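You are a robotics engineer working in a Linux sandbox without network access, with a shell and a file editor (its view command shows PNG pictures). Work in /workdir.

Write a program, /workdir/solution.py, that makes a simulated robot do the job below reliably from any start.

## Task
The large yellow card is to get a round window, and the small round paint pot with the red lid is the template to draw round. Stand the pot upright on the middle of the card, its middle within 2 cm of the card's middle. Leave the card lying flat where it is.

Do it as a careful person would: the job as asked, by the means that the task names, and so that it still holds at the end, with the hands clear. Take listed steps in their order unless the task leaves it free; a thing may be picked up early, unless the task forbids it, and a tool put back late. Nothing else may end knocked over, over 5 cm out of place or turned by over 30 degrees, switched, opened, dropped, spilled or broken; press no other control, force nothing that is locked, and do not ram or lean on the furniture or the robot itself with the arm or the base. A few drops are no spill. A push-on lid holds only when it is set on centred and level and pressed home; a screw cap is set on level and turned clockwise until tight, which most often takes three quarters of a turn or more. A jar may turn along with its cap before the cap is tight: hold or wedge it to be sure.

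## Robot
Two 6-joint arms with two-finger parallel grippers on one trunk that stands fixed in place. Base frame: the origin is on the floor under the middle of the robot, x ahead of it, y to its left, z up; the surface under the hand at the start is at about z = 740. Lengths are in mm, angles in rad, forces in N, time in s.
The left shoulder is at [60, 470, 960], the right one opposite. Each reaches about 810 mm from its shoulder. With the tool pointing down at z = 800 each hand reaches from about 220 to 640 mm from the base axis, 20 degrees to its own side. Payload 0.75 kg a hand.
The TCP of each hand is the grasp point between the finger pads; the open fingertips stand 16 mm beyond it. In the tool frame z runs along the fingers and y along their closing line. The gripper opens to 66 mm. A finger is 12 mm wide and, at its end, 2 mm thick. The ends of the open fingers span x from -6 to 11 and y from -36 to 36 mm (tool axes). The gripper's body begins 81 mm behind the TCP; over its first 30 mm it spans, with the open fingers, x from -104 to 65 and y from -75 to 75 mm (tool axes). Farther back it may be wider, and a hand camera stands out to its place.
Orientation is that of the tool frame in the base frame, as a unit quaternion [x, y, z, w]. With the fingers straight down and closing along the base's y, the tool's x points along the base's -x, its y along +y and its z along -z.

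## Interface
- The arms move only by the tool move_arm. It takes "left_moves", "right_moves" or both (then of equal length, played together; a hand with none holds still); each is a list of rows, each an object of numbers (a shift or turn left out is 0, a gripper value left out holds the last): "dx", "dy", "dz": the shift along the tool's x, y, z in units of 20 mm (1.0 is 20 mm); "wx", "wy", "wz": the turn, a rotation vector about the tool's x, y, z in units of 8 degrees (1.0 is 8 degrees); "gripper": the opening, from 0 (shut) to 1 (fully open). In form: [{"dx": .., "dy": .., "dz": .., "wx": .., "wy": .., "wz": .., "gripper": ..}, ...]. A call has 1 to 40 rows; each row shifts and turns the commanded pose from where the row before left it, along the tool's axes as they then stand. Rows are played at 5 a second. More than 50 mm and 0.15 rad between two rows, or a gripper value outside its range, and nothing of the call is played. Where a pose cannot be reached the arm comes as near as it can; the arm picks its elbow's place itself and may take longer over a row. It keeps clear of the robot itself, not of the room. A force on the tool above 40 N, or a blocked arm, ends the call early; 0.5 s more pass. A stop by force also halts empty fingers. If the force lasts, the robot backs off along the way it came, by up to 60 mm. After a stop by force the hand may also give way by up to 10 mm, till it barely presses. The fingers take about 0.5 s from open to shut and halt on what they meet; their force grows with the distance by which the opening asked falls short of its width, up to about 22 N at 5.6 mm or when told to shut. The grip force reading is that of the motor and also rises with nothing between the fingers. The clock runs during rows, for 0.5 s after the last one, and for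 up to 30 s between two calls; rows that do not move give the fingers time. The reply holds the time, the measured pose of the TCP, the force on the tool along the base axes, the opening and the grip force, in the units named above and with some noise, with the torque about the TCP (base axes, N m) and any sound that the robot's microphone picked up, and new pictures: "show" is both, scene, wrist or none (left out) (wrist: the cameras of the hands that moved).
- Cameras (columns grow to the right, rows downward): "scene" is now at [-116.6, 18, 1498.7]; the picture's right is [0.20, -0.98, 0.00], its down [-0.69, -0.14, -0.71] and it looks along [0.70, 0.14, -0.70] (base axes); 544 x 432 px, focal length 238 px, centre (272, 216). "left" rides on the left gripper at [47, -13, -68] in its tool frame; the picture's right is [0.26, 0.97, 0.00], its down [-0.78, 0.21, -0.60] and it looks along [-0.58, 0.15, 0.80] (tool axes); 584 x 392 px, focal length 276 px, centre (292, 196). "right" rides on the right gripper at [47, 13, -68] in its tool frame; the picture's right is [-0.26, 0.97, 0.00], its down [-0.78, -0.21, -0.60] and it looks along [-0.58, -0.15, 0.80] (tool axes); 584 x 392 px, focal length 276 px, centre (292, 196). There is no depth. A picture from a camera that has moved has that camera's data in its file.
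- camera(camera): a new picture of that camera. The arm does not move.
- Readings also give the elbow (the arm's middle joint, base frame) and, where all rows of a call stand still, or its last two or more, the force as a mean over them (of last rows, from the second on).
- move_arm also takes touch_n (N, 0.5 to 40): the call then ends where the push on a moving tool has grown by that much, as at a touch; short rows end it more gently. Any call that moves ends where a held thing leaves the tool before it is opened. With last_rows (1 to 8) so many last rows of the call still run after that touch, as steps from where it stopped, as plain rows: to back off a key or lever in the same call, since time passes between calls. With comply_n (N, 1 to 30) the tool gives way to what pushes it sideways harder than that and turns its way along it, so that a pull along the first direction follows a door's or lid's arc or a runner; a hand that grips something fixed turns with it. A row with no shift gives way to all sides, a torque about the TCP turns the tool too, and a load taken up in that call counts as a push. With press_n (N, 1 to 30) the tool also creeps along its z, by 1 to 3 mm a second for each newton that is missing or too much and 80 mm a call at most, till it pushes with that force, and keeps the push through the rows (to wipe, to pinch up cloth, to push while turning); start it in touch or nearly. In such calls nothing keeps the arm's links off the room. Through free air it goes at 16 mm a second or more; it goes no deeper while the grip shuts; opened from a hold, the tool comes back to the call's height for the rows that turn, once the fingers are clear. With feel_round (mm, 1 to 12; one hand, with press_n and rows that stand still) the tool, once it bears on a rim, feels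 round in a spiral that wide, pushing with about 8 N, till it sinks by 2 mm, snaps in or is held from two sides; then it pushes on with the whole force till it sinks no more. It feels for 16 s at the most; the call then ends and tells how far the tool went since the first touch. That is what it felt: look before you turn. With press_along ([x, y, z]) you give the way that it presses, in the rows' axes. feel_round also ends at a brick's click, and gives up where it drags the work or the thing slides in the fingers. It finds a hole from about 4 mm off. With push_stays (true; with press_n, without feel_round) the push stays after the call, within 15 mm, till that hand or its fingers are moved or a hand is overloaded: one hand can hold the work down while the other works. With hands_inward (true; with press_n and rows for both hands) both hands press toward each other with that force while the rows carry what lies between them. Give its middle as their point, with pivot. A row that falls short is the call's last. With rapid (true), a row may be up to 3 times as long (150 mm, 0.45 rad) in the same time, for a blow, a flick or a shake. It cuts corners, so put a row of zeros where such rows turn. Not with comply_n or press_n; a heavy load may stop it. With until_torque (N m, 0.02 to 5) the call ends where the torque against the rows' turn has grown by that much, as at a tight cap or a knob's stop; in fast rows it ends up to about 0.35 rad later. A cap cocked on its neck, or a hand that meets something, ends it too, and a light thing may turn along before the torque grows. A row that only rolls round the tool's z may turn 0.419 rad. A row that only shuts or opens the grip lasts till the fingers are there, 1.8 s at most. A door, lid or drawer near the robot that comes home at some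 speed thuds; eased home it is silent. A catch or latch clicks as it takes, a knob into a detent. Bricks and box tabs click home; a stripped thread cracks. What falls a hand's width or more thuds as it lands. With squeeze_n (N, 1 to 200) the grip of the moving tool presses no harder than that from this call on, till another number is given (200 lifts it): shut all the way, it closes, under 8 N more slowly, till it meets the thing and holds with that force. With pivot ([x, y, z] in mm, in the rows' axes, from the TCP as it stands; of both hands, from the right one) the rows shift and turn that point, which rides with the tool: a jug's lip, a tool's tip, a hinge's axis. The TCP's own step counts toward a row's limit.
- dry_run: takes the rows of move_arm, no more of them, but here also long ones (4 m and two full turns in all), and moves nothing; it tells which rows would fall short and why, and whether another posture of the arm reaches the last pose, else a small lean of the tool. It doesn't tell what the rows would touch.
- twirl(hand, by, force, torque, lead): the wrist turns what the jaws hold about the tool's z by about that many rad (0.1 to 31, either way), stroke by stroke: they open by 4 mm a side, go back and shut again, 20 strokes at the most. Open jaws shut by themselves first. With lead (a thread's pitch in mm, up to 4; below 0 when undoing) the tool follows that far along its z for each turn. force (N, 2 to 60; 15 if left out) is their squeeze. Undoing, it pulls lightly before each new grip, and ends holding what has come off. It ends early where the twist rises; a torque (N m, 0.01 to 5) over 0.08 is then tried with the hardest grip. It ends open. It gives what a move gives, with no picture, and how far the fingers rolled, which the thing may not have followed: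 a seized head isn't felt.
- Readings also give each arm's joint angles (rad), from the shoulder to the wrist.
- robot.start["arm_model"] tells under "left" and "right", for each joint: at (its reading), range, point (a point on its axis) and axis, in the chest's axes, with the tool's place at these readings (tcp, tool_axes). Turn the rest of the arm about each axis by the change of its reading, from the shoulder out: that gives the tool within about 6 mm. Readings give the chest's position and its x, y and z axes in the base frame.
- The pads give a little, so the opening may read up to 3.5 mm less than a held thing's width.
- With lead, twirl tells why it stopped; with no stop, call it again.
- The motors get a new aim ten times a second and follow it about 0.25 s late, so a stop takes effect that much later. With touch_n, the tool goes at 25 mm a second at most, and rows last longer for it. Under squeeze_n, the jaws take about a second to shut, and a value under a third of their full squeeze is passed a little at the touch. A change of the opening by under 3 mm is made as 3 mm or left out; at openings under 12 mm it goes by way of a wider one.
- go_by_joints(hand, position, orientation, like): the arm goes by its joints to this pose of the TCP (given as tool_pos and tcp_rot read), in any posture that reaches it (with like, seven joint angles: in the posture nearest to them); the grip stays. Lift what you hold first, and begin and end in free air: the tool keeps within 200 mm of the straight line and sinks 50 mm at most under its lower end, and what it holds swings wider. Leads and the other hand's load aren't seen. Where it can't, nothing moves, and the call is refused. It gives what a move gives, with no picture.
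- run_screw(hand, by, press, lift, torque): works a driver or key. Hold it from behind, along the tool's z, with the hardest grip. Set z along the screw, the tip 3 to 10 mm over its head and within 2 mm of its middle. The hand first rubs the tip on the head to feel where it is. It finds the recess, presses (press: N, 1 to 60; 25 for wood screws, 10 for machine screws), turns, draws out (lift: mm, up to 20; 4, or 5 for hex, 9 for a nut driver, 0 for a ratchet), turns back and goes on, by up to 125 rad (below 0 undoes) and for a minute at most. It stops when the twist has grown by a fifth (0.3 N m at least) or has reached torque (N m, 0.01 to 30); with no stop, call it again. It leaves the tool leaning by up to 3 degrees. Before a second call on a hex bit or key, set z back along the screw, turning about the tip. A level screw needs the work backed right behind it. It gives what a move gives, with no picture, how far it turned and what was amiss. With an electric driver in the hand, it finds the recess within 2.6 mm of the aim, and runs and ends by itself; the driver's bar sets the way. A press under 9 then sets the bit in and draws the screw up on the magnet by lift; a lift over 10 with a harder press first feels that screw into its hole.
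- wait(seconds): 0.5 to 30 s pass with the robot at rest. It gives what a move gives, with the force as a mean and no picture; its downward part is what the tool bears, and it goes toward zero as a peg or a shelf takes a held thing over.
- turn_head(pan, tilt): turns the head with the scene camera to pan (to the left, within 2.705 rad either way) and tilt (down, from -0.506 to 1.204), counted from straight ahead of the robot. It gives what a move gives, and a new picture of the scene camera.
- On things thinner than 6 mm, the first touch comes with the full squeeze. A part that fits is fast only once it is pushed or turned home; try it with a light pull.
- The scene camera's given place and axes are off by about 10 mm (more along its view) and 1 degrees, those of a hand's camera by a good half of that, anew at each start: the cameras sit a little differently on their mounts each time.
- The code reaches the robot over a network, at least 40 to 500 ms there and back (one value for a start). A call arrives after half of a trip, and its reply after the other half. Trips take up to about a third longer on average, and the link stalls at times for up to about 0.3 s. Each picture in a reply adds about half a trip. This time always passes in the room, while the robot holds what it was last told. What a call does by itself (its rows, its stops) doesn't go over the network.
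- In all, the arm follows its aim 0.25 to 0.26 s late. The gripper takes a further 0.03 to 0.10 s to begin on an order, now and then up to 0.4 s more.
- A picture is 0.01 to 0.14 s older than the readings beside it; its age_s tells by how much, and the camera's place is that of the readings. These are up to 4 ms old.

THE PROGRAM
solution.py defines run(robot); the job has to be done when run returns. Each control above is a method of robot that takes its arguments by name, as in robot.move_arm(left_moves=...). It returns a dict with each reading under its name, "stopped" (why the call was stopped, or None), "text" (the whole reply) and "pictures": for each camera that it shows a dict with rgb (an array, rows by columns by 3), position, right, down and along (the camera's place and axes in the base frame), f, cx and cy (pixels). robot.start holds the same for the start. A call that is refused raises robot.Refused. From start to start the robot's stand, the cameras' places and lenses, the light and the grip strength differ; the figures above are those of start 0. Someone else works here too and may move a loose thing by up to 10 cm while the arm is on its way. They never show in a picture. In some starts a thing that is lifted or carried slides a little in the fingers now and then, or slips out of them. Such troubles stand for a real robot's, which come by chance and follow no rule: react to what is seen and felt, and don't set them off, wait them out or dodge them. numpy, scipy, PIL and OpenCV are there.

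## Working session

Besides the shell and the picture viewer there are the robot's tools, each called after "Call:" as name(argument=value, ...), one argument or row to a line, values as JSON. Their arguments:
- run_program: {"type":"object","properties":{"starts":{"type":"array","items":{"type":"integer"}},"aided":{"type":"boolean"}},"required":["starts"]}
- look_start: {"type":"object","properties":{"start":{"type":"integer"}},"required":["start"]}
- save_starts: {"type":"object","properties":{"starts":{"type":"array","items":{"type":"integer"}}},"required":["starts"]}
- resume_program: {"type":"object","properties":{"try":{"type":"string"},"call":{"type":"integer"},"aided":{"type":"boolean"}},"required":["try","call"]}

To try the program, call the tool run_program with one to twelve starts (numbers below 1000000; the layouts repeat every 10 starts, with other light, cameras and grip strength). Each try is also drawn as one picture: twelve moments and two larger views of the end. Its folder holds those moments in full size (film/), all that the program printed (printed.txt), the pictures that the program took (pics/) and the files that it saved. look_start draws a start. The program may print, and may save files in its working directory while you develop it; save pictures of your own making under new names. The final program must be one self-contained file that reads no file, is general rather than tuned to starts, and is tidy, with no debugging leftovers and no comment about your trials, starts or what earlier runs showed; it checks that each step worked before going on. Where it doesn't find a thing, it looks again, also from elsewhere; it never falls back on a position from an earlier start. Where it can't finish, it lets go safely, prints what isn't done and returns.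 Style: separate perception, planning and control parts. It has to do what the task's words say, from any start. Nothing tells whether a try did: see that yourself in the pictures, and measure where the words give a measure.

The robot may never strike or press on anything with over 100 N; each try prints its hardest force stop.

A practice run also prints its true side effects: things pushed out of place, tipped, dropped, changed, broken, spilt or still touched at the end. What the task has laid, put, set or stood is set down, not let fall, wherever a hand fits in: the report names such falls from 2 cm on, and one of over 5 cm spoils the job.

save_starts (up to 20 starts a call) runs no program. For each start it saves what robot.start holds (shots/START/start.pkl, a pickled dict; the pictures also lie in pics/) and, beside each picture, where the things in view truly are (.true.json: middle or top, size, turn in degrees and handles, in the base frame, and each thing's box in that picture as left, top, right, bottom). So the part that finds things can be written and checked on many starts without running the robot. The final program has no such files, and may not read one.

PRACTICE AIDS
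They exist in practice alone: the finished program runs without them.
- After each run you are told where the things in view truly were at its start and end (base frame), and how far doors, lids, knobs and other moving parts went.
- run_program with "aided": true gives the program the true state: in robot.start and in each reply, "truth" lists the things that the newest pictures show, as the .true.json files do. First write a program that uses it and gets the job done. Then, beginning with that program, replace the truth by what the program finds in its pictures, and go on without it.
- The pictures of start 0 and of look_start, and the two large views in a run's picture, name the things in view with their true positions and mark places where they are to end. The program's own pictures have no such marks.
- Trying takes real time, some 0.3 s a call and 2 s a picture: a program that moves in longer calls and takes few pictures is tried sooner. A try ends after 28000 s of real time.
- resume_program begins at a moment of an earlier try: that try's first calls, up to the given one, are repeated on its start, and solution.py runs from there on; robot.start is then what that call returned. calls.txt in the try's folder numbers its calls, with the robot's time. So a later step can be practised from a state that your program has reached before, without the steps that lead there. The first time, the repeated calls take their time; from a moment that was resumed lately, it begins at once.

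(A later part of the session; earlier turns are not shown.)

```bash
cd /workdir; python3 -c "
import json,pickle
for i in range(20):
    s=pickle.load(open(f'shots/{i}/start.pkl','rb'))
    print(i,s['left_tool_pos'],s['right_tool_pos'],s['head pan, tilt'],s['chest position'],s['pictures']['scene']['position'])
    t=json.load(open(f'shots/{i}/pics/000_scene.true.json'))
    for o in t if isinstance(t,list) else t['things']:
        print('    ',o)
" | head -150
```

```text
0 [418.7, 252.2, 999.0] [336.8, -106.8, 974.0] [0.197, 0.782] [-0.0, -0.0, 959.9] [-116.6   18.  1498.7]
     {'name': 'paint pot', 'centre': [430.0, 10.0, 760.0], 'size': [48.0, 48.0, 40.0], 'yaw': -90.0, 'tilt': 0, 'foot_top_z': [740.0, 780.0], 'box': [302, 251, 315, 259]}
     {'name': 'perforated card', 'centre': [643.0, 146.0, 744.0], 'corners': [[722.0, 243.0, 742.0], [572.0, 249.0, 742.0], [564.0, 50.0, 742.0], [714.0, 44.0, 742.0]], 'top_z': 745.0, 'own_corners': [[572.0, 249.0, 742.0], [564.0, 50.0, 742.0], [714.0, 44.0, 742.0], [722.0, 243.0, 742.0]], 'lies_open': 1.0, 'box': [257, 198, 306, 227]}
     {'name': 'paint pot lid', 'centre': [430.0, 10.0, 776.0], 'size': [53.0, 53.0, 12.0], 'yaw': -90.0, 'tilt': 0, 'foot_top_z': [770.0, 782.0], 'box': [302, 242, 316, 255]}
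     {'name': 'paper strip', 'centre': [550.0, -114.0, 740.0], 'corners': [[649.0, -151.0, 740.0], [456.0, -69.0, 740.0], [452.0, -78.0, 740.0], [645.0, -160.0, 740.0]], 'top_z': 740.0, 'own_corners': [[452.0, -78.0, 740.0], [645.0, -160.0, 740.0], [649.0, -151.0, 740.0], [456.0, -69.0, 740.0]], 'lies_open': 1.0, 'box': [329, 222, 350, 253]}
     {'name': 'paper folding stick', 'centre': [535.0, -225.0, 743.0], 'size': [150.0, 25.0, 7.0], 'yaw': -4.0, 'tilt': 3, 'foot_top_z': [739.0, 748.0], 'box': [367, 227, 374, 256]}
     {'name': 'steel ruler', 'centre': [651.0, 321.0, 742.0], 'size': [335.0, 25.0, 1.0], 'yaw': 179.0, 'tilt': 0, 'foot_top_z': [742.0, 743.0], 'box': [232, 195, 249, 232]}
     {'name': 'cutting mat', 'centre': [650.0, 150.0, 741.0], 'size': [450.0, 310.0, 2.0], 'yaw': -90.0, 'tilt': 0, 'foot_top_z': [740.0, 742.0], 'box': [224, 184, 333, 244]}
     {'name': 'glue stick cap', 'centre': [655.0, -215.0, 816.0], 'size': [24.0, 24.0, 27.0], 'yaw': -90.0, 'tilt': 0, 'foot_top_z': [802.0, 829.0]}
     {'name': 'wooden gift tag', 'centre': [515.0, -350.0, 741.0], 'size': [80.0, 45.0, 3.0], 'yaw': -96.0, 'tilt': 0, 'foot_top_z': [740.0, 743.0], 'box': [393, 243, 416, 257]}
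     {'name': 'glue stick', 'centre': [655.0, -215.0, 778.0], 'size': [23.0, 23.0, 77.0], 'yaw': -90.0, 'tilt': 0, 'foot_top_z': [740.0, 817.0]}
     {'name': 'eraser', 'centre': [650.0, -290.0, 745.0], 'size': [50.0, 20.0, 11.0], 'yaw': -22.0, 'tilt': 0, 'foot_top_z': [740.0, 751.0]}
     {'name': 'perforated card', 'centre': [545.0, 585.0, 742.0], 'corners': [[623.0, 488.0, 740.0], [616.0, 687.0, 740.0], [467.0, 682.0, 740.0], [474.0, 483.0, 740.0]], 'top_z': 742.0, 'own_corners': [[467.0, 682.0, 740.0], [474.0, 483.0, 740.0], [623.0, 488.0, 740.0], [616.0, 687.0, 740.0]], 'lies_open': 1.0, 'box': [155, 202, 209, 229]}
     {'name': 'wooden gift tag', 'centre': [510.0, -445.0, 741.0], 'size': [80.0, 45.0, 3.0], 'yaw': -85.0, 'tilt': 0, 'foot_top_z': [740.0, 743.0], 'box': [419, 249, 445, 260]}
1 [372.8, 243.2, 1042.3] [396.8, -133.6, 971.2] [0.304, 1.023] [0.2, 0.1, 959.8] [-134.4   22.7 1478.3]
     {'name': 'paint pot', 'centre': [380.0, 10.0, 760.0], 'size': [48.0, 48.0, 40.0], 'yaw': -90.0, 'tilt': 0, 'foot_top_z': [740.0, 780.0], 'box': [314, 208, 328, 217]}
     {'name': 'perforated card', 'centre': [593.0, 146.0, 744.0], 'corners': [[672.0, 243.0, 742.0], [522.0, 249.0, 742.0], [514.0, 50.0, 742.0], [664.0, 44.0, 742.0]], 'top_z': 745.0, 'own_corners': [[522.0, 249.0, 742.0], [514.0, 50.0, 742.0], [664.0, 44.0, 742.0], [672.0, 243.0, 742.0]], 'lies_open': 1.0, 'box': [271, 144, 327, 181]}
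     {'name': 'paint pot lid', 'centre': [380.0, 10.0, 776.0], 'size': [53.0, 53.0, 12.0], 'yaw': -90.0, 'tilt': 0, 'foot_top_z': [770.0, 782.0], 'box': [315, 199, 330, 213]}
     {'name': 'paper strip', 'centre': [500.0, -114.0, 740.0], 'corners': [[599.0, -151.0, 740.0], [406.0, -69.0, 740.0], [402.0, -78.0, 740.0], [595.0, -160.0, 740.0]], 'top_z': 740.0, 'own_corners': [[402.0, -78.0, 740.0], [595.0, -160.0, 740.0], [599.0, -151.0, 740.0], [406.0, -69.0, 740.0]], 'lies_open': 1.0, 'box': [344, 178, 374, 213]}
     {'name': 'paper folding stick', 'centre': [485.0, -225.0, 743.0], 'size': [150.0, 25.0, 7.0], 'yaw': -4.0, 'tilt': 3, 'foot_top_z': [739.0, 748.0], 'box': [383, 190, 395, 222]}
     {'name': 'glue stick cap', 'centre': [605.0, -215.0, 816.0], 'size': [24.0, 24.0, 27.0], 'yaw': -90.0, 'tilt': 0, 'foot_top_z': [802.0, 829.0], 'box': [392, 164, 402, 173]}
     {'name': 'glue stick', 'centre': [605.0, -215.0, 778.0], 'size': [23.0, 23.0, 77.0], 'yaw': -90.0, 'tilt': 0, 'foot_top_z': [740.0, 817.0], 'box': [386, 170, 398, 183]}
     {'name': 'wooden gift tag', 'centre': [465.0, -350.0, 741.0], 'size': [80.0, 45.0, 3.0], 'yaw': -96.0, 'tilt': 0, 'foot_top_z': [740.0, 743.0], 'box': [413, 211, 438, 228]}
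     {'name': 'eraser', 'centre': [600.0, -290.0, 745.0], 'size': [50.0, 20.0, 11.0], 'yaw': -22.0, 'tilt': 0, 'foot_top_z': [740.0, 751.0], 'box': [404, 180, 415, 192]}
     {'name': 'steel ruler', 'centre': [601.0, 321.0, 742.0], 'size': [335.0, 25.0, 1.0], 'yaw': 179.0, 'tilt': 0, 'foot_top_z': [742.0, 743.0], 'box': [243, 127, 276, 180]}
     {'name': 'cutting mat', 'centre': [600.0, 150.0, 741.0], 'size': [450.0, 310.0, 2.0], 'yaw': -90.0, 'tilt': 0, 'foot_top_z': [740.0, 742.0], 'box': [235, 126, 358, 203]}
     {'name': 'thanks stamp', 'centre': [705.0, -228.0, 768.0], 'size': [46.0, 24.0, 56.0], 'yaw': -71.0, 'tilt': 0, 'foot_top_z': [740.0, 796.0], 'box': [388, 157, 402, 166]}
     {'name': 'wooden gift tag', 'centre': [460.0, -445.0, 741.0], 'size': [80.0, 45.0, 3.0], 'yaw': -85.0, 'tilt': 0, 'foot_top_z': [740.0, 743.0], 'box': [441, 220, 467, 235]}
     {'name': 'wooden plaque', 'centre': [590.0, -415.0, 743.0], 'size': [100.0, 65.0, 6.0], 'yaw': -86.0, 'tilt': 0, 'foot_top_z': [740.0, 746.0], 'box': [429, 187, 459, 206]}
     {'name': 'for you stamp', 'centre': [728.0, -297.0, 768.0], 'size': [46.0, 24.0, 56.0], 'yaw': -114.0, 'tilt': 0, 'foot_top_z': [740.0, 796.0]}
     {'name': 'hello stamp', 'centre': [684.0, -378.0, 768.0], 'size': [46.0, 24.0, 56.0], 'yaw': -84.0, 'tilt': 0, 'foot_top_z': [740.0, 796.0], 'box': [427, 166, 442, 179]}
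2 [315.8, 161.7, 1040.2] [341.7, -92.1, 1018.7] [0.471, 0.969] [-0.1, 0.0, 959.9] [-133.3   37.6 1478.7]
     {'name': 'paint pot', 'centre': [380.0, -40.0, 760.0], 'size': [48.0, 48.0, 40.0], 'yaw': -90.0, 'tilt': 0, 'foot_top_z': [740.0, 780.0], 'box': [338, 232, 350, 241]}
     {'name': 'perforated card', 'centre': [593.0, 96.0, 744.0], 'corners': [[672.0, 193.0, 742.0], [522.0, 199.0, 742.0], [514.0, 0.0, 742.0], [664.0, -6.0, 742.0]], 'top_z': 745.0, 'own_corners': [[522.0, 199.0, 742.0], [514.0, 0.0, 742.0], [664.0, -6.0, 742.0], [672.0, 193.0, 742.0]], 'lies_open': 1.0, 'box': [304, 177, 353, 209]}
     {'name': 'paint pot lid', 'centre': [380.0, -40.0, 776.0], 'size': [53.0, 53.0, 12.0], 'yaw': -90.0, 'tilt': 0, 'foot_top_z': [770.0, 782.0], 'box': [339, 225, 353, 238]}
     {'name': 'paper strip', 'centre': [500.0, -164.0, 740.0], 'corners': [[599.0, -201.0, 740.0], [406.0, -119.0, 740.0], [402.0, -128.0, 740.0], [595.0, -210.0, 740.0]], 'top_z': 740.0, 'own_corners': [[402.0, -128.0, 740.0], [595.0, -210.0, 740.0], [599.0, -201.0, 740.0], [406.0, -119.0, 740.0]], 'lies_open': 1.0, 'box': [364, 213, 393, 240]}
     {'name': 'paper folding stick', 'centre': [485.0, -275.0, 743.0], 'size': [150.0, 25.0, 7.0], 'yaw': -4.0, 'tilt': 3, 'foot_top_z': [739.0, 748.0], 'box': [399, 225, 411, 253]}
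     {'name': 'glue stick cap', 'centre': [605.0, -265.0, 816.0], 'size': [24.0, 24.0, 27.0], 'yaw': -90.0, 'tilt': 0, 'foot_top_z': [802.0, 829.0], 'box': [412, 203, 421, 211]}
     {'name': 'glue stick', 'centre': [605.0, -265.0, 778.0], 'size': [23.0, 23.0, 77.0], 'yaw': -90.0, 'tilt': 0, 'foot_top_z': [740.0, 817.0], 'box': [404, 209, 416, 219]}
     {'name': 'cutting mat', 'centre': [600.0, 100.0, 741.0], 'size': [450.0, 310.0, 2.0], 'yaw': -90.0, 'tilt': 0, 'foot_top_z': [740.0, 742.0], 'box': [274, 161, 380, 232]}
     {'name': 'steel ruler', 'centre': [601.0, 271.0, 742.0], 'size': [335.0, 25.0, 1.0], 'yaw': 179.0, 'tilt': 0, 'foot_top_z': [742.0, 743.0], 'box': [280, 165, 307, 201]}
     {'name': 'wooden gift tag', 'centre': [465.0, -400.0, 741.0], 'size': [80.0, 45.0, 3.0], 'yaw': -96.0, 'tilt': 0, 'foot_top_z': [740.0, 743.0], 'box': [427, 247, 450, 265]}
     {'name': 'eraser', 'centre': [600.0, -340.0, 745.0], 'size': [50.0, 20.0, 11.0], 'yaw': -22.0, 'tilt': 0, 'foot_top_z': [740.0, 751.0], 'box': [420, 219, 431, 228]}
3 [362.7, 208.5, 1017.9] [347.7, -66.1, 1014.1] [-0.157, 0.974] [0.2, -0.1, 960.0] [-128.2  -12.5 1482.2]
     {'name': 'paint pot', 'centre': [430.0, 10.0, 760.0], 'size': [48.0, 48.0, 40.0], 'yaw': -90.0, 'tilt': 0, 'foot_top_z': [740.0, 780.0], 'box': [241, 203, 252, 210]}
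     {'name': 'perforated card', 'centre': [643.0, 146.0, 744.0], 'corners': [[722.0, 243.0, 742.0], [572.0, 249.0, 742.0], [564.0, 49.0, 742.0], [714.0, 43.0, 742.0]], 'top_z': 745.0, 'own_corners': [[572.0, 249.0, 742.0], [564.0, 49.0, 742.0], [714.0, 43.0, 742.0], [722.0, 243.0, 742.0]], 'lies_open': 1.0, 'box': [193, 163, 235, 188]}
     {'name': 'paint pot lid', 'centre': [430.0, 10.0, 776.0], 'size': [53.0, 53.0, 12.0], 'yaw': -90.0, 'tilt': 0, 'foot_top_z': [770.0, 782.0], 'box': [239, 195, 252, 207]}
     {'name': 'paper strip', 'centre': [550.0, -114.0, 740.0], 'corners': [[649.0, -151.0, 740.0], [456.0, -69.0, 740.0], [452.0, -78.0, 740.0], [645.0, -160.0, 740.0]], 'top_z': 740.0, 'own_corners': [[452.0, -78.0, 740.0], [645.0, -160.0, 740.0], [649.0, -151.0, 740.0], [456.0, -69.0, 740.0]], 'lies_open': 1.0, 'box': [264, 167, 276, 199]}
     {'name': 'paper folding stick', 'centre': [535.0, -225.0, 743.0], 'size': [150.0, 25.0, 7.0], 'yaw': -4.0, 'tilt': 3, 'foot_top_z': [739.0, 748.0], 'box': [290, 170, 298, 194]}
     {'name': 'glue stick cap', 'centre': [655.0, -215.0, 816.0], 'size': [24.0, 24.0, 27.0], 'yaw': -90.0, 'tilt': 0, 'foot_top_z': [802.0, 829.0]}
     {'name': 'cutting mat', 'centre': [650.0, 150.0, 741.0], 'size': [450.0, 310.0, 2.0], 'yaw': -90.0, 'tilt': 0, 'foot_top_z': [740.0, 742.0], 'box': [163, 149, 263, 205]}
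     {'name': 'steel ruler', 'centre': [651.0, 321.0, 742.0], 'size': [335.0, 25.0, 1.0], 'yaw': 179.0, 'tilt': 0, 'foot_top_z': [742.0, 743.0], 'box': [171, 160, 182, 205]}
     {'name': 'glue stick', 'centre': [655.0, -215.0, 778.0], 'size': [23.0, 23.0, 77.0], 'yaw': -90.0, 'tilt': 0, 'foot_top_z': [740.0, 817.0], 'box': [284, 156, 290, 167]}
     {'name': 'wooden gift tag', 'centre': [515.0, -350.0, 741.0], 'size': [80.0, 45.0, 3.0], 'yaw': -96.0, 'tilt': 0, 'foot_top_z': [740.0, 743.0], 'box': [312, 178, 329, 186]}
4 [343.7, 238.0, 998.5] [282.6, -62.2, 930.3] [0.438, 0.737] [-0.1, -0.0, 959.9] [-121.3   40.2 1502.9]
     {'name': 'paint pot', 'centre': [380.0, 10.0, 760.0], 'size': [48.0, 48.0, 40.0], 'yaw': -90.0, 'tilt': 0, 'foot_top_z': [740.0, 780.0], 'box': [333, 284, 346, 295]}
     {'name': 'perforated card', 'centre': [593.0, 146.0, 744.0], 'corners': [[672.0, 243.0, 742.0], [522.0, 249.0, 742.0], [514.0, 49.0, 742.0], [664.0, 43.0, 742.0]], 'top_z': 745.0, 'own_corners': [[522.0, 249.0, 742.0], [514.0, 49.0, 742.0], [664.0, 43.0, 742.0], [672.0, 243.0, 742.0]], 'lies_open': 1.0, 'box': [292, 220, 346, 258]}
     {'name': 'paint pot lid', 'centre': [380.0, 10.0, 776.0], 'size': [53.0, 53.0, 12.0], 'yaw': -90.0, 'tilt': 0, 'foot_top_z': [770.0, 782.0], 'box': [334, 276, 350, 292]}
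     {'name': 'paper strip', 'centre': [500.0, -114.0, 740.0], 'corners': [[599.0, -151.0, 740.0], [406.0, -69.0, 740.0], [402.0, -78.0, 740.0], [595.0, -160.0, 740.0]], 'top_z': 740.0, 'own_corners': [[402.0, -78.0, 740.0], [595.0, -160.0, 740.0], [599.0, -151.0, 740.0], [406.0, -69.0, 740.0]], 'lies_open': 1.0, 'box': [363, 280, 375, 294]}
     {'name': 'paper folding stick', 'centre': [485.0, -225.0, 743.0], 'size': [150.0, 25.0, 7.0], 'yaw': -4.0, 'tilt': 3, 'foot_top_z': [739.0, 748.0], 'box': [406, 292, 415, 308]}
     {'name': 'glue stick cap', 'centre': [605.0, -215.0, 816.0], 'size': [24.0, 24.0, 27.0], 'yaw': -90.0, 'tilt': 0, 'foot_top_z': [802.0, 829.0]}
     {'name': 'cutting mat', 'centre': [600.0, 150.0, 741.0], 'size': [450.0, 310.0, 2.0], 'yaw': -90.0, 'tilt': 0, 'foot_top_z': [740.0, 742.0], 'box': [259, 208, 377, 283]}
     {'name': 'steel ruler', 'centre': [601.0, 321.0, 742.0], 'size': [335.0, 25.0, 1.0], 'yaw': 179.0, 'tilt': 0, 'foot_top_z': [742.0, 743.0], 'box': [266, 204, 298, 250]}
     {'name': 'glue stick', 'centre': [605.0, -215.0, 778.0], 'size': [23.0, 23.0, 77.0], 'yaw': -90.0, 'tilt': 0, 'foot_top_z': [740.0, 817.0]}
     {'name': 'wooden gift tag', 'centre': [465.0, -350.0, 741.0], 'size': [80.0, 45.0, 3.0], 'yaw': -96.0, 'tilt': 0, 'foot_top_z': [740.0, 743.0], 'box': [439, 300, 467, 321]}
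     {'name': 'eraser', 'centre': [600.0, -290.0, 745.0], 'size': [50.0, 20.0, 11.0], 'yaw': -22.0, 'tilt': 0, 'foot_top_z': [740.0, 751.0]}
5 [328.3, 133.9, 1052.8] [391.8, -145.5, 961.8] [-0.035, 0.841] [0.0, 0.0, 959.9] [-118.4   -3.1 1493.4]
     {'name': 'paint pot', 'centre': [380.0, -40.0, 760.0], 'size': [48.0, 48.0, 40.0], 'yaw': -90.0, 'tilt': 0, 'foot_top_z': [740.0, 780.0], 'box': [266, 261, 281, 269]}
     {'name': 'perforated card', 'centre': [593.0, 96.0, 744.0], 'corners': [[672.0, 193.0, 742.0], [522.0, 199.0, 742.0], [514.0, 0.0, 742.0], [664.0, -6.0, 742.0]], 'top_z': 745.0, 'own_corners': [[522.0, 199.0, 742.0], [514.0, 0.0, 742.0], [664.0, -6.0, 742.0], [672.0, 193.0, 742.0]], 'lies_open': 1.0, 'box': [203, 201, 261, 232]}
     {'name': 'paint pot lid', 'centre': [380.0, -40.0, 776.0], 'size': [53.0, 53.0, 12.0], 'yaw': -90.0, 'tilt': 0, 'foot_top_z': [770.0, 782.0], 'box': [265, 249, 282, 265]}
     {'name': 'paper strip', 'centre': [500.0, -164.0, 740.0], 'corners': [[599.0, -201.0, 740.0], [406.0, -119.0, 740.0], [402.0, -128.0, 740.0], [595.0, -210.0, 740.0]], 'top_z': 740.0, 'own_corners': [[402.0, -128.0, 740.0], [595.0, -210.0, 740.0], [599.0, -201.0, 740.0], [406.0, -119.0, 740.0]], 'lies_open': 1.0, 'box': [297, 212, 315, 256]}
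     {'name': 'paper folding stick', 'centre': [485.0, -275.0, 743.0], 'size': [150.0, 25.0, 7.0], 'yaw': -4.0, 'tilt': 3, 'foot_top_z': [739.0, 748.0], 'box': [333, 218, 345, 252]}
     {'name': 'glue stick cap', 'centre': [605.0, -265.0, 816.0], 'size': [24.0, 24.0, 27.0], 'yaw': -90.0, 'tilt': 0, 'foot_top_z': [802.0, 829.0]}
     {'name': 'glue stick', 'centre': [605.0, -265.0, 778.0], 'size': [23.0, 23.0, 77.0], 'yaw': -90.0, 'tilt': 0, 'foot_top_z': [740.0, 817.0]}
     {'name': 'wooden gift tag', 'centre': [465.0, -400.0, 741.0], 'size': [80.0, 45.0, 3.0], 'yaw': -96.0, 'tilt': 0, 'foot_top_z': [740.0, 743.0], 'box': [363, 232, 389, 244]}
     {'name': 'eraser', 'centre': [600.0, -340.0, 745.0], 'size': [50.0, 20.0, 11.0], 'yaw': -22.0, 'tilt': 0, 'foot_top_z': [740.0, 751.0], 'box': [346, 204, 353, 216]}
     {'name': 'cutting mat', 'centre': [600.0, 100.0, 741.0], 'size': [450.0, 310.0, 2.0], 'yaw': -90.0, 'tilt': 0, 'foot_top_z': [740.0, 742.0], 'box': [163, 185, 297, 251]}
     {'name': 'thanks stamp', 'centre': [705.0, -278.0, 768.0], 'size': [46.0, 24.0, 56.0], 'yaw': -71.0, 'tilt': 0, 'foot_top_z': [740.0, 796.0]}
     {'name': 'wooden gift tag', 'centre': [460.0, -495.0, 741.0], 'size': [80.0, 45.0, 3.0], 'yaw': -85.0, 'tilt': 0, 'foot_top_z': [740.0, 743.0], 'box': [391, 232, 416, 244]}
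     {'name': 'wooden plaque', 'centre': [590.0, -465.0, 743.0], 'size': [100.0, 65.0, 6.0], 'yaw': -86.0, 'tilt': 0, 'foot_top_z': [740.0, 746.0], 'box': [367, 203, 398, 219]}
     {'name': 'steel ruler', 'centre': [601.0, 271.0, 742.0], 'size': [335.0, 25.0, 1.0], 'yaw': 179.0, 'tilt': 0, 'foot_top_z': [742.0, 743.0], 'box': [174, 189, 193, 253]}
     {'name': 'for you stamp', 'centre': [728.0, -347.0, 768.0], 'size': [46.0, 24.0, 56.0], 'yaw': -114.0, 'tilt': 0, 'foot_top_z': [740.0, 796.0]}
6 [387.4, 235.6, 1039.8] [397.2, -129.2, 965.6] [0.176, 0.761] [-0.0, -0.0, 960.0] [-115.1   16.3 1500.6]
     {'name': 'paint pot', 'centre': [430.0, 10.0, 760.0], 'size': [48.0, 48.0, 40.0], 'yaw': -90.0, 'tilt': 0, 'foot_top_z': [740.0, 780.0], 'box': [291, 258, 302, 264]}
     {'name': 'perforated card', 'centre': [643.0, 146.0, 744.0], 'corners': [[722.0, 243.0, 742.0], [572.0, 249.0, 742.0], [564.0, 50.0, 742.0], [714.0, 44.0, 742.0]], 'top_z': 745.0, 'own_corners': [[572.0, 249.0, 742.0], [564.0, 50.0, 742.0], [714.0, 44.0, 742.0], [722.0, 243.0, 742.0]], 'lies_open': 1.0, 'box': [251, 210, 294, 235]}
     {'name': 'paint pot lid', 'centre': [430.0, 10.0, 776.0], 'size': [53.0, 53.0, 12.0], 'yaw': -90.0, 'tilt': 0, 'foot_top_z': [770.0, 782.0], 'box': [291, 249, 303, 261]}
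     {'name': 'paper strip', 'centre': [550.0, -114.0, 740.0], 'corners': [[649.0, -151.0, 740.0], [456.0, -69.0, 740.0], [452.0, -78.0, 740.0], [645.0, -160.0, 740.0]], 'top_z': 740.0, 'own_corners': [[452.0, -78.0, 740.0], [645.0, -160.0, 740.0], [649.0, -151.0, 740.0], [456.0, -69.0, 740.0]], 'lies_open': 1.0, 'box': [315, 228, 334, 258]}
     {'name': 'paper folding stick', 'centre': [535.0, -225.0, 743.0], 'size': [150.0, 25.0, 7.0], 'yaw': -4.0, 'tilt': 3, 'foot_top_z': [739.0, 748.0], 'box': [347, 235, 354, 261]}
     {'name': 'glue stick cap', 'centre': [655.0, -215.0, 816.0], 'size': [24.0, 24.0, 27.0], 'yaw': -90.0, 'tilt': 0, 'foot_top_z': [802.0, 829.0]}
     {'name': 'glue stick', 'centre': [655.0, -215.0, 778.0], 'size': [23.0, 23.0, 77.0], 'yaw': -90.0, 'tilt': 0, 'foot_top_z': [740.0, 817.0]}
     {'name': 'wooden gift tag', 'centre': [515.0, -350.0, 741.0], 'size': [80.0, 45.0, 3.0], 'yaw': -96.0, 'tilt': 0, 'foot_top_z': [740.0, 743.0], 'box': [370, 250, 390, 261]}
     {'name': 'eraser', 'centre': [650.0, -290.0, 745.0], 'size': [50.0, 20.0, 11.0], 'yaw': -22.0, 'tilt': 0, 'foot_top_z': [740.0, 751.0]}
     {'name': 'wooden gift tag', 'centre': [510.0, -445.0, 741.0], 'size': [80.0, 45.0, 3.0], 'yaw': -85.0, 'tilt': 0, 'foot_top_z': [740.0, 743.0], 'box': [393, 254, 414, 264]}
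     {'name': 'cutting mat', 'centre': [650.0, 150.0, 741.0], 'size': [450.0, 310.0, 2.0], 'yaw': -90.0, 'tilt': 0, 'foot_top_z': [740.0, 742.0], 'box': [221, 198, 317, 250]}
     {'name': 'steel ruler', 'centre': [651.0, 321.0, 742.0], 'size': [335.0, 25.0, 1.0], 'yaw': 179.0, 'tilt': 0, 'foot_top_z': [742.0, 743.0], 'box': [228, 206, 243, 241]}
     {'name': 'thanks stamp', 'centre': [755.0, -228.0, 768.0], 'size': [46.0, 24.0, 56.0], 'yaw': -71.0, 'tilt': 0, 'foot_top_z': [740.0, 796.0]}
     {'name': 'wooden plaque', 'centre': [640.0, -415.0, 743.0], 'size': [100.0, 65.0, 6.0], 'yaw': -86.0, 'tilt': 0, 'foot_top_z': [740.0, 746.0], 'box': [376, 229, 402, 242]}
7 [363.9, 271.5, 992.3] [402.1, -114.6, 954.8] [0.468, 1.044] [0.1, -0.0, 960.1] [-138.8   34.5 1473.2]
     {'name': 'paint pot', 'centre': [380.0, 10.0, 760.0], 'size': [48.0, 48.0, 40.0], 'yaw': -90.0, 'tilt': 0, 'foot_top_z': [740.0, 780.0], 'box': [326, 207, 338, 215]}
     {'name': 'perforated card', 'centre': [593.0, 146.0, 744.0], 'corners': [[672.0, 243.0, 742.0], [522.0, 249.0, 742.0], [514.0, 49.0, 742.0], [664.0, 43.0, 742.0]], 'top_z': 745.0, 'own_corners': [[522.0, 249.0, 742.0], [514.0, 49.0, 742.0], [664.0, 43.0, 742.0], [672.0, 243.0, 742.0]], 'lies_open': 1.0, 'box': [295, 149, 345, 184]}
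     {'name': 'paint pot lid', 'centre': [380.0, 10.0, 776.0], 'size': [53.0, 53.0, 12.0], 'yaw': -90.0, 'tilt': 0, 'foot_top_z': [770.0, 782.0], 'box': [327, 200, 341, 212]}
     {'name': 'paper strip', 'centre': [500.0, -114.0, 740.0], 'corners': [[599.0, -151.0, 740.0], [406.0, -69.0, 740.0], [402.0, -78.0, 740.0], [595.0, -160.0, 740.0]], 'top_z': 740.0, 'own_corners': [[402.0, -78.0, 740.0], [595.0, -160.0, 740.0], [599.0, -151.0, 740.0], [406.0, -69.0, 740.0]], 'lies_open': 1.0, 'box': [352, 188, 383, 215]}
     {'name': 'paper folding stick', 'centre': [485.0, -225.0, 743.0], 'size': [150.0, 25.0, 7.0], 'yaw': -4.0, 'tilt': 3, 'foot_top_z': [739.0, 748.0], 'box': [386, 200, 400, 227]}
     {'name': 'glue stick cap', 'centre': [605.0, -215.0, 816.0], 'size': [24.0, 24.0, 27.0], 'yaw': -90.0, 'tilt': 0, 'foot_top_z': [802.0, 829.0]}
     {'name': 'glue stick', 'centre': [605.0, -215.0, 778.0], 'size': [23.0, 23.0, 77.0], 'yaw': -90.0, 'tilt': 0, 'foot_top_z': [740.0, 817.0]}
     {'name': 'wooden gift tag', 'centre': [465.0, -350.0, 741.0], 'size': [80.0, 45.0, 3.0], 'yaw': -96.0, 'tilt': 0, 'foot_top_z': [740.0, 743.0], 'box': [413, 222, 436, 239]}
     {'name': 'eraser', 'centre': [600.0, -290.0, 745.0], 'size': [50.0, 20.0, 11.0], 'yaw': -22.0, 'tilt': 0, 'foot_top_z': [740.0, 751.0], 'box': [409, 194, 420, 204]}
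     {'name': 'steel ruler', 'centre': [601.0, 321.0, 742.0], 'size': [335.0, 25.0, 1.0], 'yaw': 179.0, 'tilt': 0, 'foot_top_z': [742.0, 743.0], 'box': [271, 133, 304, 175]}
     {'name': 'cutting mat', 'centre': [600.0, 150.0, 741.0], 'size': [450.0, 310.0, 2.0], 'yaw': -90.0, 'tilt': 0, 'foot_top_z': [740.0, 742.0], 'box': [264, 135, 373, 206]}
     {'name': 'thanks stamp', 'centre': [705.0, -228.0, 768.0], 'size': [46.0, 24.0, 56.0], 'yaw': -71.0, 'tilt': 0, 'foot_top_z': [740.0, 796.0]}
     {'name': 'wooden gift tag', 'centre': [460.0, -445.0, 741.0], 'size': [80.0, 45.0, 3.0], 'yaw': -85.0, 'tilt': 0, 'foot_top_z': [740.0, 743.0], 'box': [438, 234, 461, 249]}
     {'name': 'wooden plaque', 'centre': [590.0, -415.0, 743.0], 'size': [100.0, 65.0, 6.0], 'yaw': -86.0, 'tilt': 0, 'foot_top_z': [740.0, 746.0], 'box': [431, 202, 458, 223]}
     {'name': 'perforated card', 'centre': [495.0, 585.0, 742.0], 'corners': [[574.0, 488.0, 740.0], [567.0, 687.0, 740.0], [417.0, 682.0, 740.0], [424.0, 482.0, 740.0]], 'top_z': 742.0, 'own_corners': [[417.0, 682.0, 740.0], [424.0, 482.0, 740.0], [574.0, 488.0, 740.0], [567.0, 687.0, 740.0]], 'lies_open': 1.0, 'box': [208, 134, 257, 165]}
     {'name': 'for you stamp', 'centre': [728.0, -297.0, 768.0], 'size': [46.0, 24.0, 56.0], 'yaw': -114.0, 'tilt': 0, 'foot_top_z': [740.0, 796.0]}
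8 [364.3, 205.1, 957.2] [329.2, -128.6, 1059.2] [0.286, 1.004] [-0.1, -0.1, 960.0] [-132.6   21.9 1479.7]
     {'name': 'paint pot', 'centre': [380.0, -40.0, 760.0], 'size': [48.0, 48.0, 40.0], 'yaw': -90.0, 'tilt': 0, 'foot_top_z': [740.0, 780.0], 'box': [316, 211, 327, 219]}
     {'name': 'perforated card', 'centre': [593.0, 96.0, 744.0], 'corners': [[672.0, 193.0, 742.0], [522.0, 199.0, 742.0], [514.0, -1.0, 742.0], [664.0, -7.0, 742.0]], 'top_z': 745.0, 'own_corners': [[522.0, 199.0, 742.0], [514.0, -1.0, 742.0], [664.0, -7.0, 742.0], [672.0, 193.0, 742.0]], 'lies_open': 1.0, 'box': [275, 157, 324, 188]}
     {'name': 'paint pot lid', 'centre': [380.0, -40.0, 776.0], 'size': [53.0, 53.0, 12.0], 'yaw': -90.0, 'tilt': 0, 'foot_top_z': [770.0, 782.0], 'box': [316, 204, 330, 216]}
     {'name': 'steel ruler', 'centre': [601.0, 271.0, 742.0], 'size': [335.0, 25.0, 1.0], 'yaw': 179.0, 'tilt': 0, 'foot_top_z': [742.0, 743.0], 'box': [252, 142, 277, 188]}
     {'name': 'cutting mat', 'centre': [600.0, 100.0, 741.0], 'size': [450.0, 310.0, 2.0], 'yaw': -90.0, 'tilt': 0, 'foot_top_z': [740.0, 742.0], 'box': [245, 146, 350, 207]}
     {'name': 'paper strip', 'centre': [500.0, -164.0, 740.0], 'corners': [[599.0, -201.0, 740.0], [406.0, -119.0, 740.0], [402.0, -128.0, 740.0], [595.0, -210.0, 740.0]], 'top_z': 740.0, 'own_corners': [[402.0, -128.0, 740.0], [595.0, -210.0, 740.0], [599.0, -201.0, 740.0], [406.0, -119.0, 740.0]], 'lies_open': 1.0, 'box': [342, 185, 366, 215]}
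     {'name': 'paper folding stick', 'centre': [485.0, -275.0, 743.0], 'size': [150.0, 25.0, 7.0], 'yaw': -4.0, 'tilt': 3, 'foot_top_z': [739.0, 748.0], 'box': [376, 194, 384, 222]}
     {'name': 'glue stick cap', 'centre': [605.0, -265.0, 816.0], 'size': [24.0, 24.0, 27.0], 'yaw': -90.0, 'tilt': 0, 'foot_top_z': [802.0, 829.0]}
     {'name': 'perforated card', 'centre': [495.0, 535.0, 742.0], 'corners': [[574.0, 438.0, 740.0], [567.0, 637.0, 740.0], [417.0, 632.0, 740.0], [424.0, 432.0, 740.0]], 'top_z': 742.0, 'own_corners': [[417.0, 632.0, 740.0], [424.0, 432.0, 740.0], [574.0, 438.0, 740.0], [567.0, 637.0, 740.0]], 'lies_open': 1.0, 'box': [181, 153, 232, 183]}
     {'name': 'glue stick', 'centre': [605.0, -265.0, 778.0], 'size': [23.0, 23.0, 77.0], 'yaw': -90.0, 'tilt': 0, 'foot_top_z': [740.0, 817.0], 'box': [376, 177, 385, 188]}
     {'name': 'wooden gift tag', 'centre': [465.0, -400.0, 741.0], 'size': [80.0, 45.0, 3.0], 'yaw': -96.0, 'tilt': 0, 'foot_top_z': [740.0, 743.0], 'box': [401, 212, 422, 226]}
9 [360.8, 211.6, 1057.2] [340.6, -95.8, 985.7] [-0.059, 0.834] [0.1, -0.0, 960.0] [-118.    -5.3 1494. ]
     {'name': 'paint pot', 'centre': [430.0, 10.0, 760.0], 'size': [48.0, 48.0, 40.0], 'yaw': -90.0, 'tilt': 0, 'foot_top_z': [740.0, 780.0], 'box': [255, 239, 267, 245]}
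     {'name': 'perforated card', 'centre': [643.0, 146.0, 744.0], 'corners': [[722.0, 243.0, 742.0], [572.0, 249.0, 742.0], [564.0, 49.0, 742.0], [714.0, 43.0, 742.0]], 'top_z': 745.0, 'own_corners': [[572.0, 249.0, 742.0], [564.0, 49.0, 742.0], [714.0, 43.0, 742.0], [722.0, 243.0, 742.0]], 'lies_open': 1.0, 'box': [209, 196, 253, 218]}
     {'name': 'paint pot lid', 'centre': [430.0, 10.0, 776.0], 'size': [53.0, 53.0, 12.0], 'yaw': -90.0, 'tilt': 0, 'foot_top_z': [770.0, 782.0], 'box': [254, 230, 267, 242]}
     {'name': 'paper strip', 'centre': [550.0, -114.0, 740.0], 'corners': [[649.0, -151.0, 740.0], [456.0, -69.0, 740.0], [452.0, -78.0, 740.0], [645.0, -160.0, 740.0]], 'top_z': 740.0, 'own_corners': [[452.0, -78.0, 740.0], [645.0, -160.0, 740.0], [649.0, -151.0, 740.0], [456.0, -69.0, 740.0]], 'lies_open': 1.0, 'box': [279, 204, 293, 236]}
     {'name': 'paper folding stick', 'centre': [535.0, -225.0, 743.0], 'size': [150.0, 25.0, 7.0], 'yaw': -4.0, 'tilt': 3, 'foot_top_z': [739.0, 748.0], 'box': [308, 213, 315, 233]}
     {'name': 'glue stick cap', 'centre': [655.0, -215.0, 816.0], 'size': [24.0, 24.0, 27.0], 'yaw': -90.0, 'tilt': 0, 'foot_top_z': [802.0, 829.0]}
     {'name': 'wooden gift tag', 'centre': [515.0, -350.0, 741.0], 'size': [80.0, 45.0, 3.0], 'yaw': -96.0, 'tilt': 0, 'foot_top_z': [740.0, 743.0], 'box': [329, 218, 348, 226]}
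     {'name': 'glue stick', 'centre': [655.0, -215.0, 778.0], 'size': [23.0, 23.0, 77.0], 'yaw': -90.0, 'tilt': 0, 'foot_top_z': [740.0, 817.0]}
     {'name': 'eraser', 'centre': [650.0, -290.0, 745.0], 'size': [50.0, 20.0, 11.0], 'yaw': -22.0, 'tilt': 0, 'foot_top_z': [740.0, 751.0]}
     {'name': 'cutting mat', 'centre': [650.0, 150.0, 741.0], 'size': [450.0, 310.0, 2.0], 'yaw': -90.0, 'tilt': 0, 'foot_top_z': [740.0, 742.0], 'box': [178, 184, 279, 233]}
     {'name': 'steel ruler', 'centre': [651.0, 321.0, 742.0], 'size': [335.0, 25.0, 1.0], 'yaw': 179.0, 'tilt': 0, 'foot_top_z': [742.0, 743.0], 'box': [186, 193, 200, 234]}
10 [361.9, 210.0, 1019.1] [285.0, -52.5, 1059.6] [0.098, 0.82] [0.1, -0.0, 960.1] [-117.5    8.8 1495.1]
     {'name': 'paint pot', 'centre': [430.0, 10.0, 760.0], 'size': [48.0, 48.0, 40.0], 'yaw': -90.0, 'tilt': 0, 'foot_top_z': [740.0, 780.0], 'box': [276, 243, 287, 249]}
     {'name': 'perforated card', 'centre': [643.0, 146.0, 744.0], 'corners': [[722.0, 243.0, 742.0], [572.0, 249.0, 742.0], [564.0, 50.0, 742.0], [714.0, 44.0, 742.0]], 'top_z': 745.0, 'own_corners': [[572.0, 249.0, 742.0], [564.0, 50.0, 742.0], [714.0, 44.0, 742.0], [722.0, 243.0, 742.0]], 'lies_open': 1.0, 'box': [233, 194, 279, 220]}
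     {'name': 'paint pot lid', 'centre': [430.0, 10.0, 776.0], 'size': [53.0, 53.0, 12.0], 'yaw': -90.0, 'tilt': 0, 'foot_top_z': [770.0, 782.0], 'box': [275, 233, 288, 245]}
     {'name': 'cutting mat', 'centre': [650.0, 150.0, 741.0], 'size': [450.0, 310.0, 2.0], 'yaw': -90.0, 'tilt': 0, 'foot_top_z': [740.0, 742.0], 'box': [202, 184, 302, 234]}
     {'name': 'steel ruler', 'centre': [651.0, 321.0, 742.0], 'size': [335.0, 25.0, 1.0], 'yaw': 179.0, 'tilt': 0, 'foot_top_z': [742.0, 743.0], 'box': [210, 185, 231, 228]}
     {'name': 'paper strip', 'centre': [550.0, -114.0, 740.0], 'corners': [[649.0, -151.0, 740.0], [456.0, -69.0, 740.0], [452.0, -78.0, 740.0], [645.0, -160.0, 740.0]], 'top_z': 740.0, 'own_corners': [[452.0, -78.0, 740.0], [645.0, -160.0, 740.0], [649.0, -151.0, 740.0], [456.0, -69.0, 740.0]], 'lies_open': 1.0, 'box': [300, 211, 320, 242]}
     {'name': 'paper folding stick', 'centre': [535.0, -225.0, 743.0], 'size': [150.0, 25.0, 7.0], 'yaw': -4.0, 'tilt': 3, 'foot_top_z': [739.0, 748.0], 'box': [333, 218, 339, 243]}
11 [390.5, 293.6, 1023.6] [336.3, -111.5, 998.4] [0.435, 1.082] [0.2, -0.1, 960.0] [-142.2   30.1 1474. ]
     {'name': 'paint pot', 'centre': [380.0, 10.0, 760.0], 'size': [48.0, 48.0, 40.0], 'yaw': -90.0, 'tilt': 0, 'foot_top_z': [740.0, 780.0], 'box': [326, 191, 338, 199]}
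     {'name': 'perforated card', 'centre': [593.0, 146.0, 744.0], 'corners': [[672.0, 243.0, 742.0], [522.0, 249.0, 742.0], [514.0, 49.0, 742.0], [664.0, 43.0, 742.0]], 'top_z': 745.0, 'own_corners': [[522.0, 249.0, 742.0], [514.0, 49.0, 742.0], [664.0, 43.0, 742.0], [672.0, 243.0, 742.0]], 'lies_open': 1.0, 'box': [292, 131, 344, 168]}
     {'name': 'paint pot lid', 'centre': [380.0, 10.0, 776.0], 'size': [53.0, 53.0, 12.0], 'yaw': -90.0, 'tilt': 0, 'foot_top_z': [770.0, 782.0], 'box': [327, 184, 341, 196]}Traceback (most recent call last):
  File "<string>", line 8, in <module>
    print('    ',o)
    ~~~~~^^^^^^^^^^
BrokenPipeError: [Errno 32] Broken pipe
```

```bash
cd /workdir; mkdir -p dev; python3 -c "
import pickle,numpy as np,cv2
def m(cam,ids,name,cols):
    ims=[pickle.load(open(f'shots/{i}/start.pkl','rb'))['pictures'][cam]['rgb'] for i in ids]
    rows=[np.hstack(ims[r:r+cols]) for r in range(0,len(ims),cols)]
    cv2.imwrite(name,np.vstack(rows)[:,:,::-1])
m('scene',range(9),'dev/m_scene.png',3)
m('left',range(9),'dev/m_left.png',3)
m('right',range(9),'dev/m_right.png',3)
"
```

```text
(no output)
```

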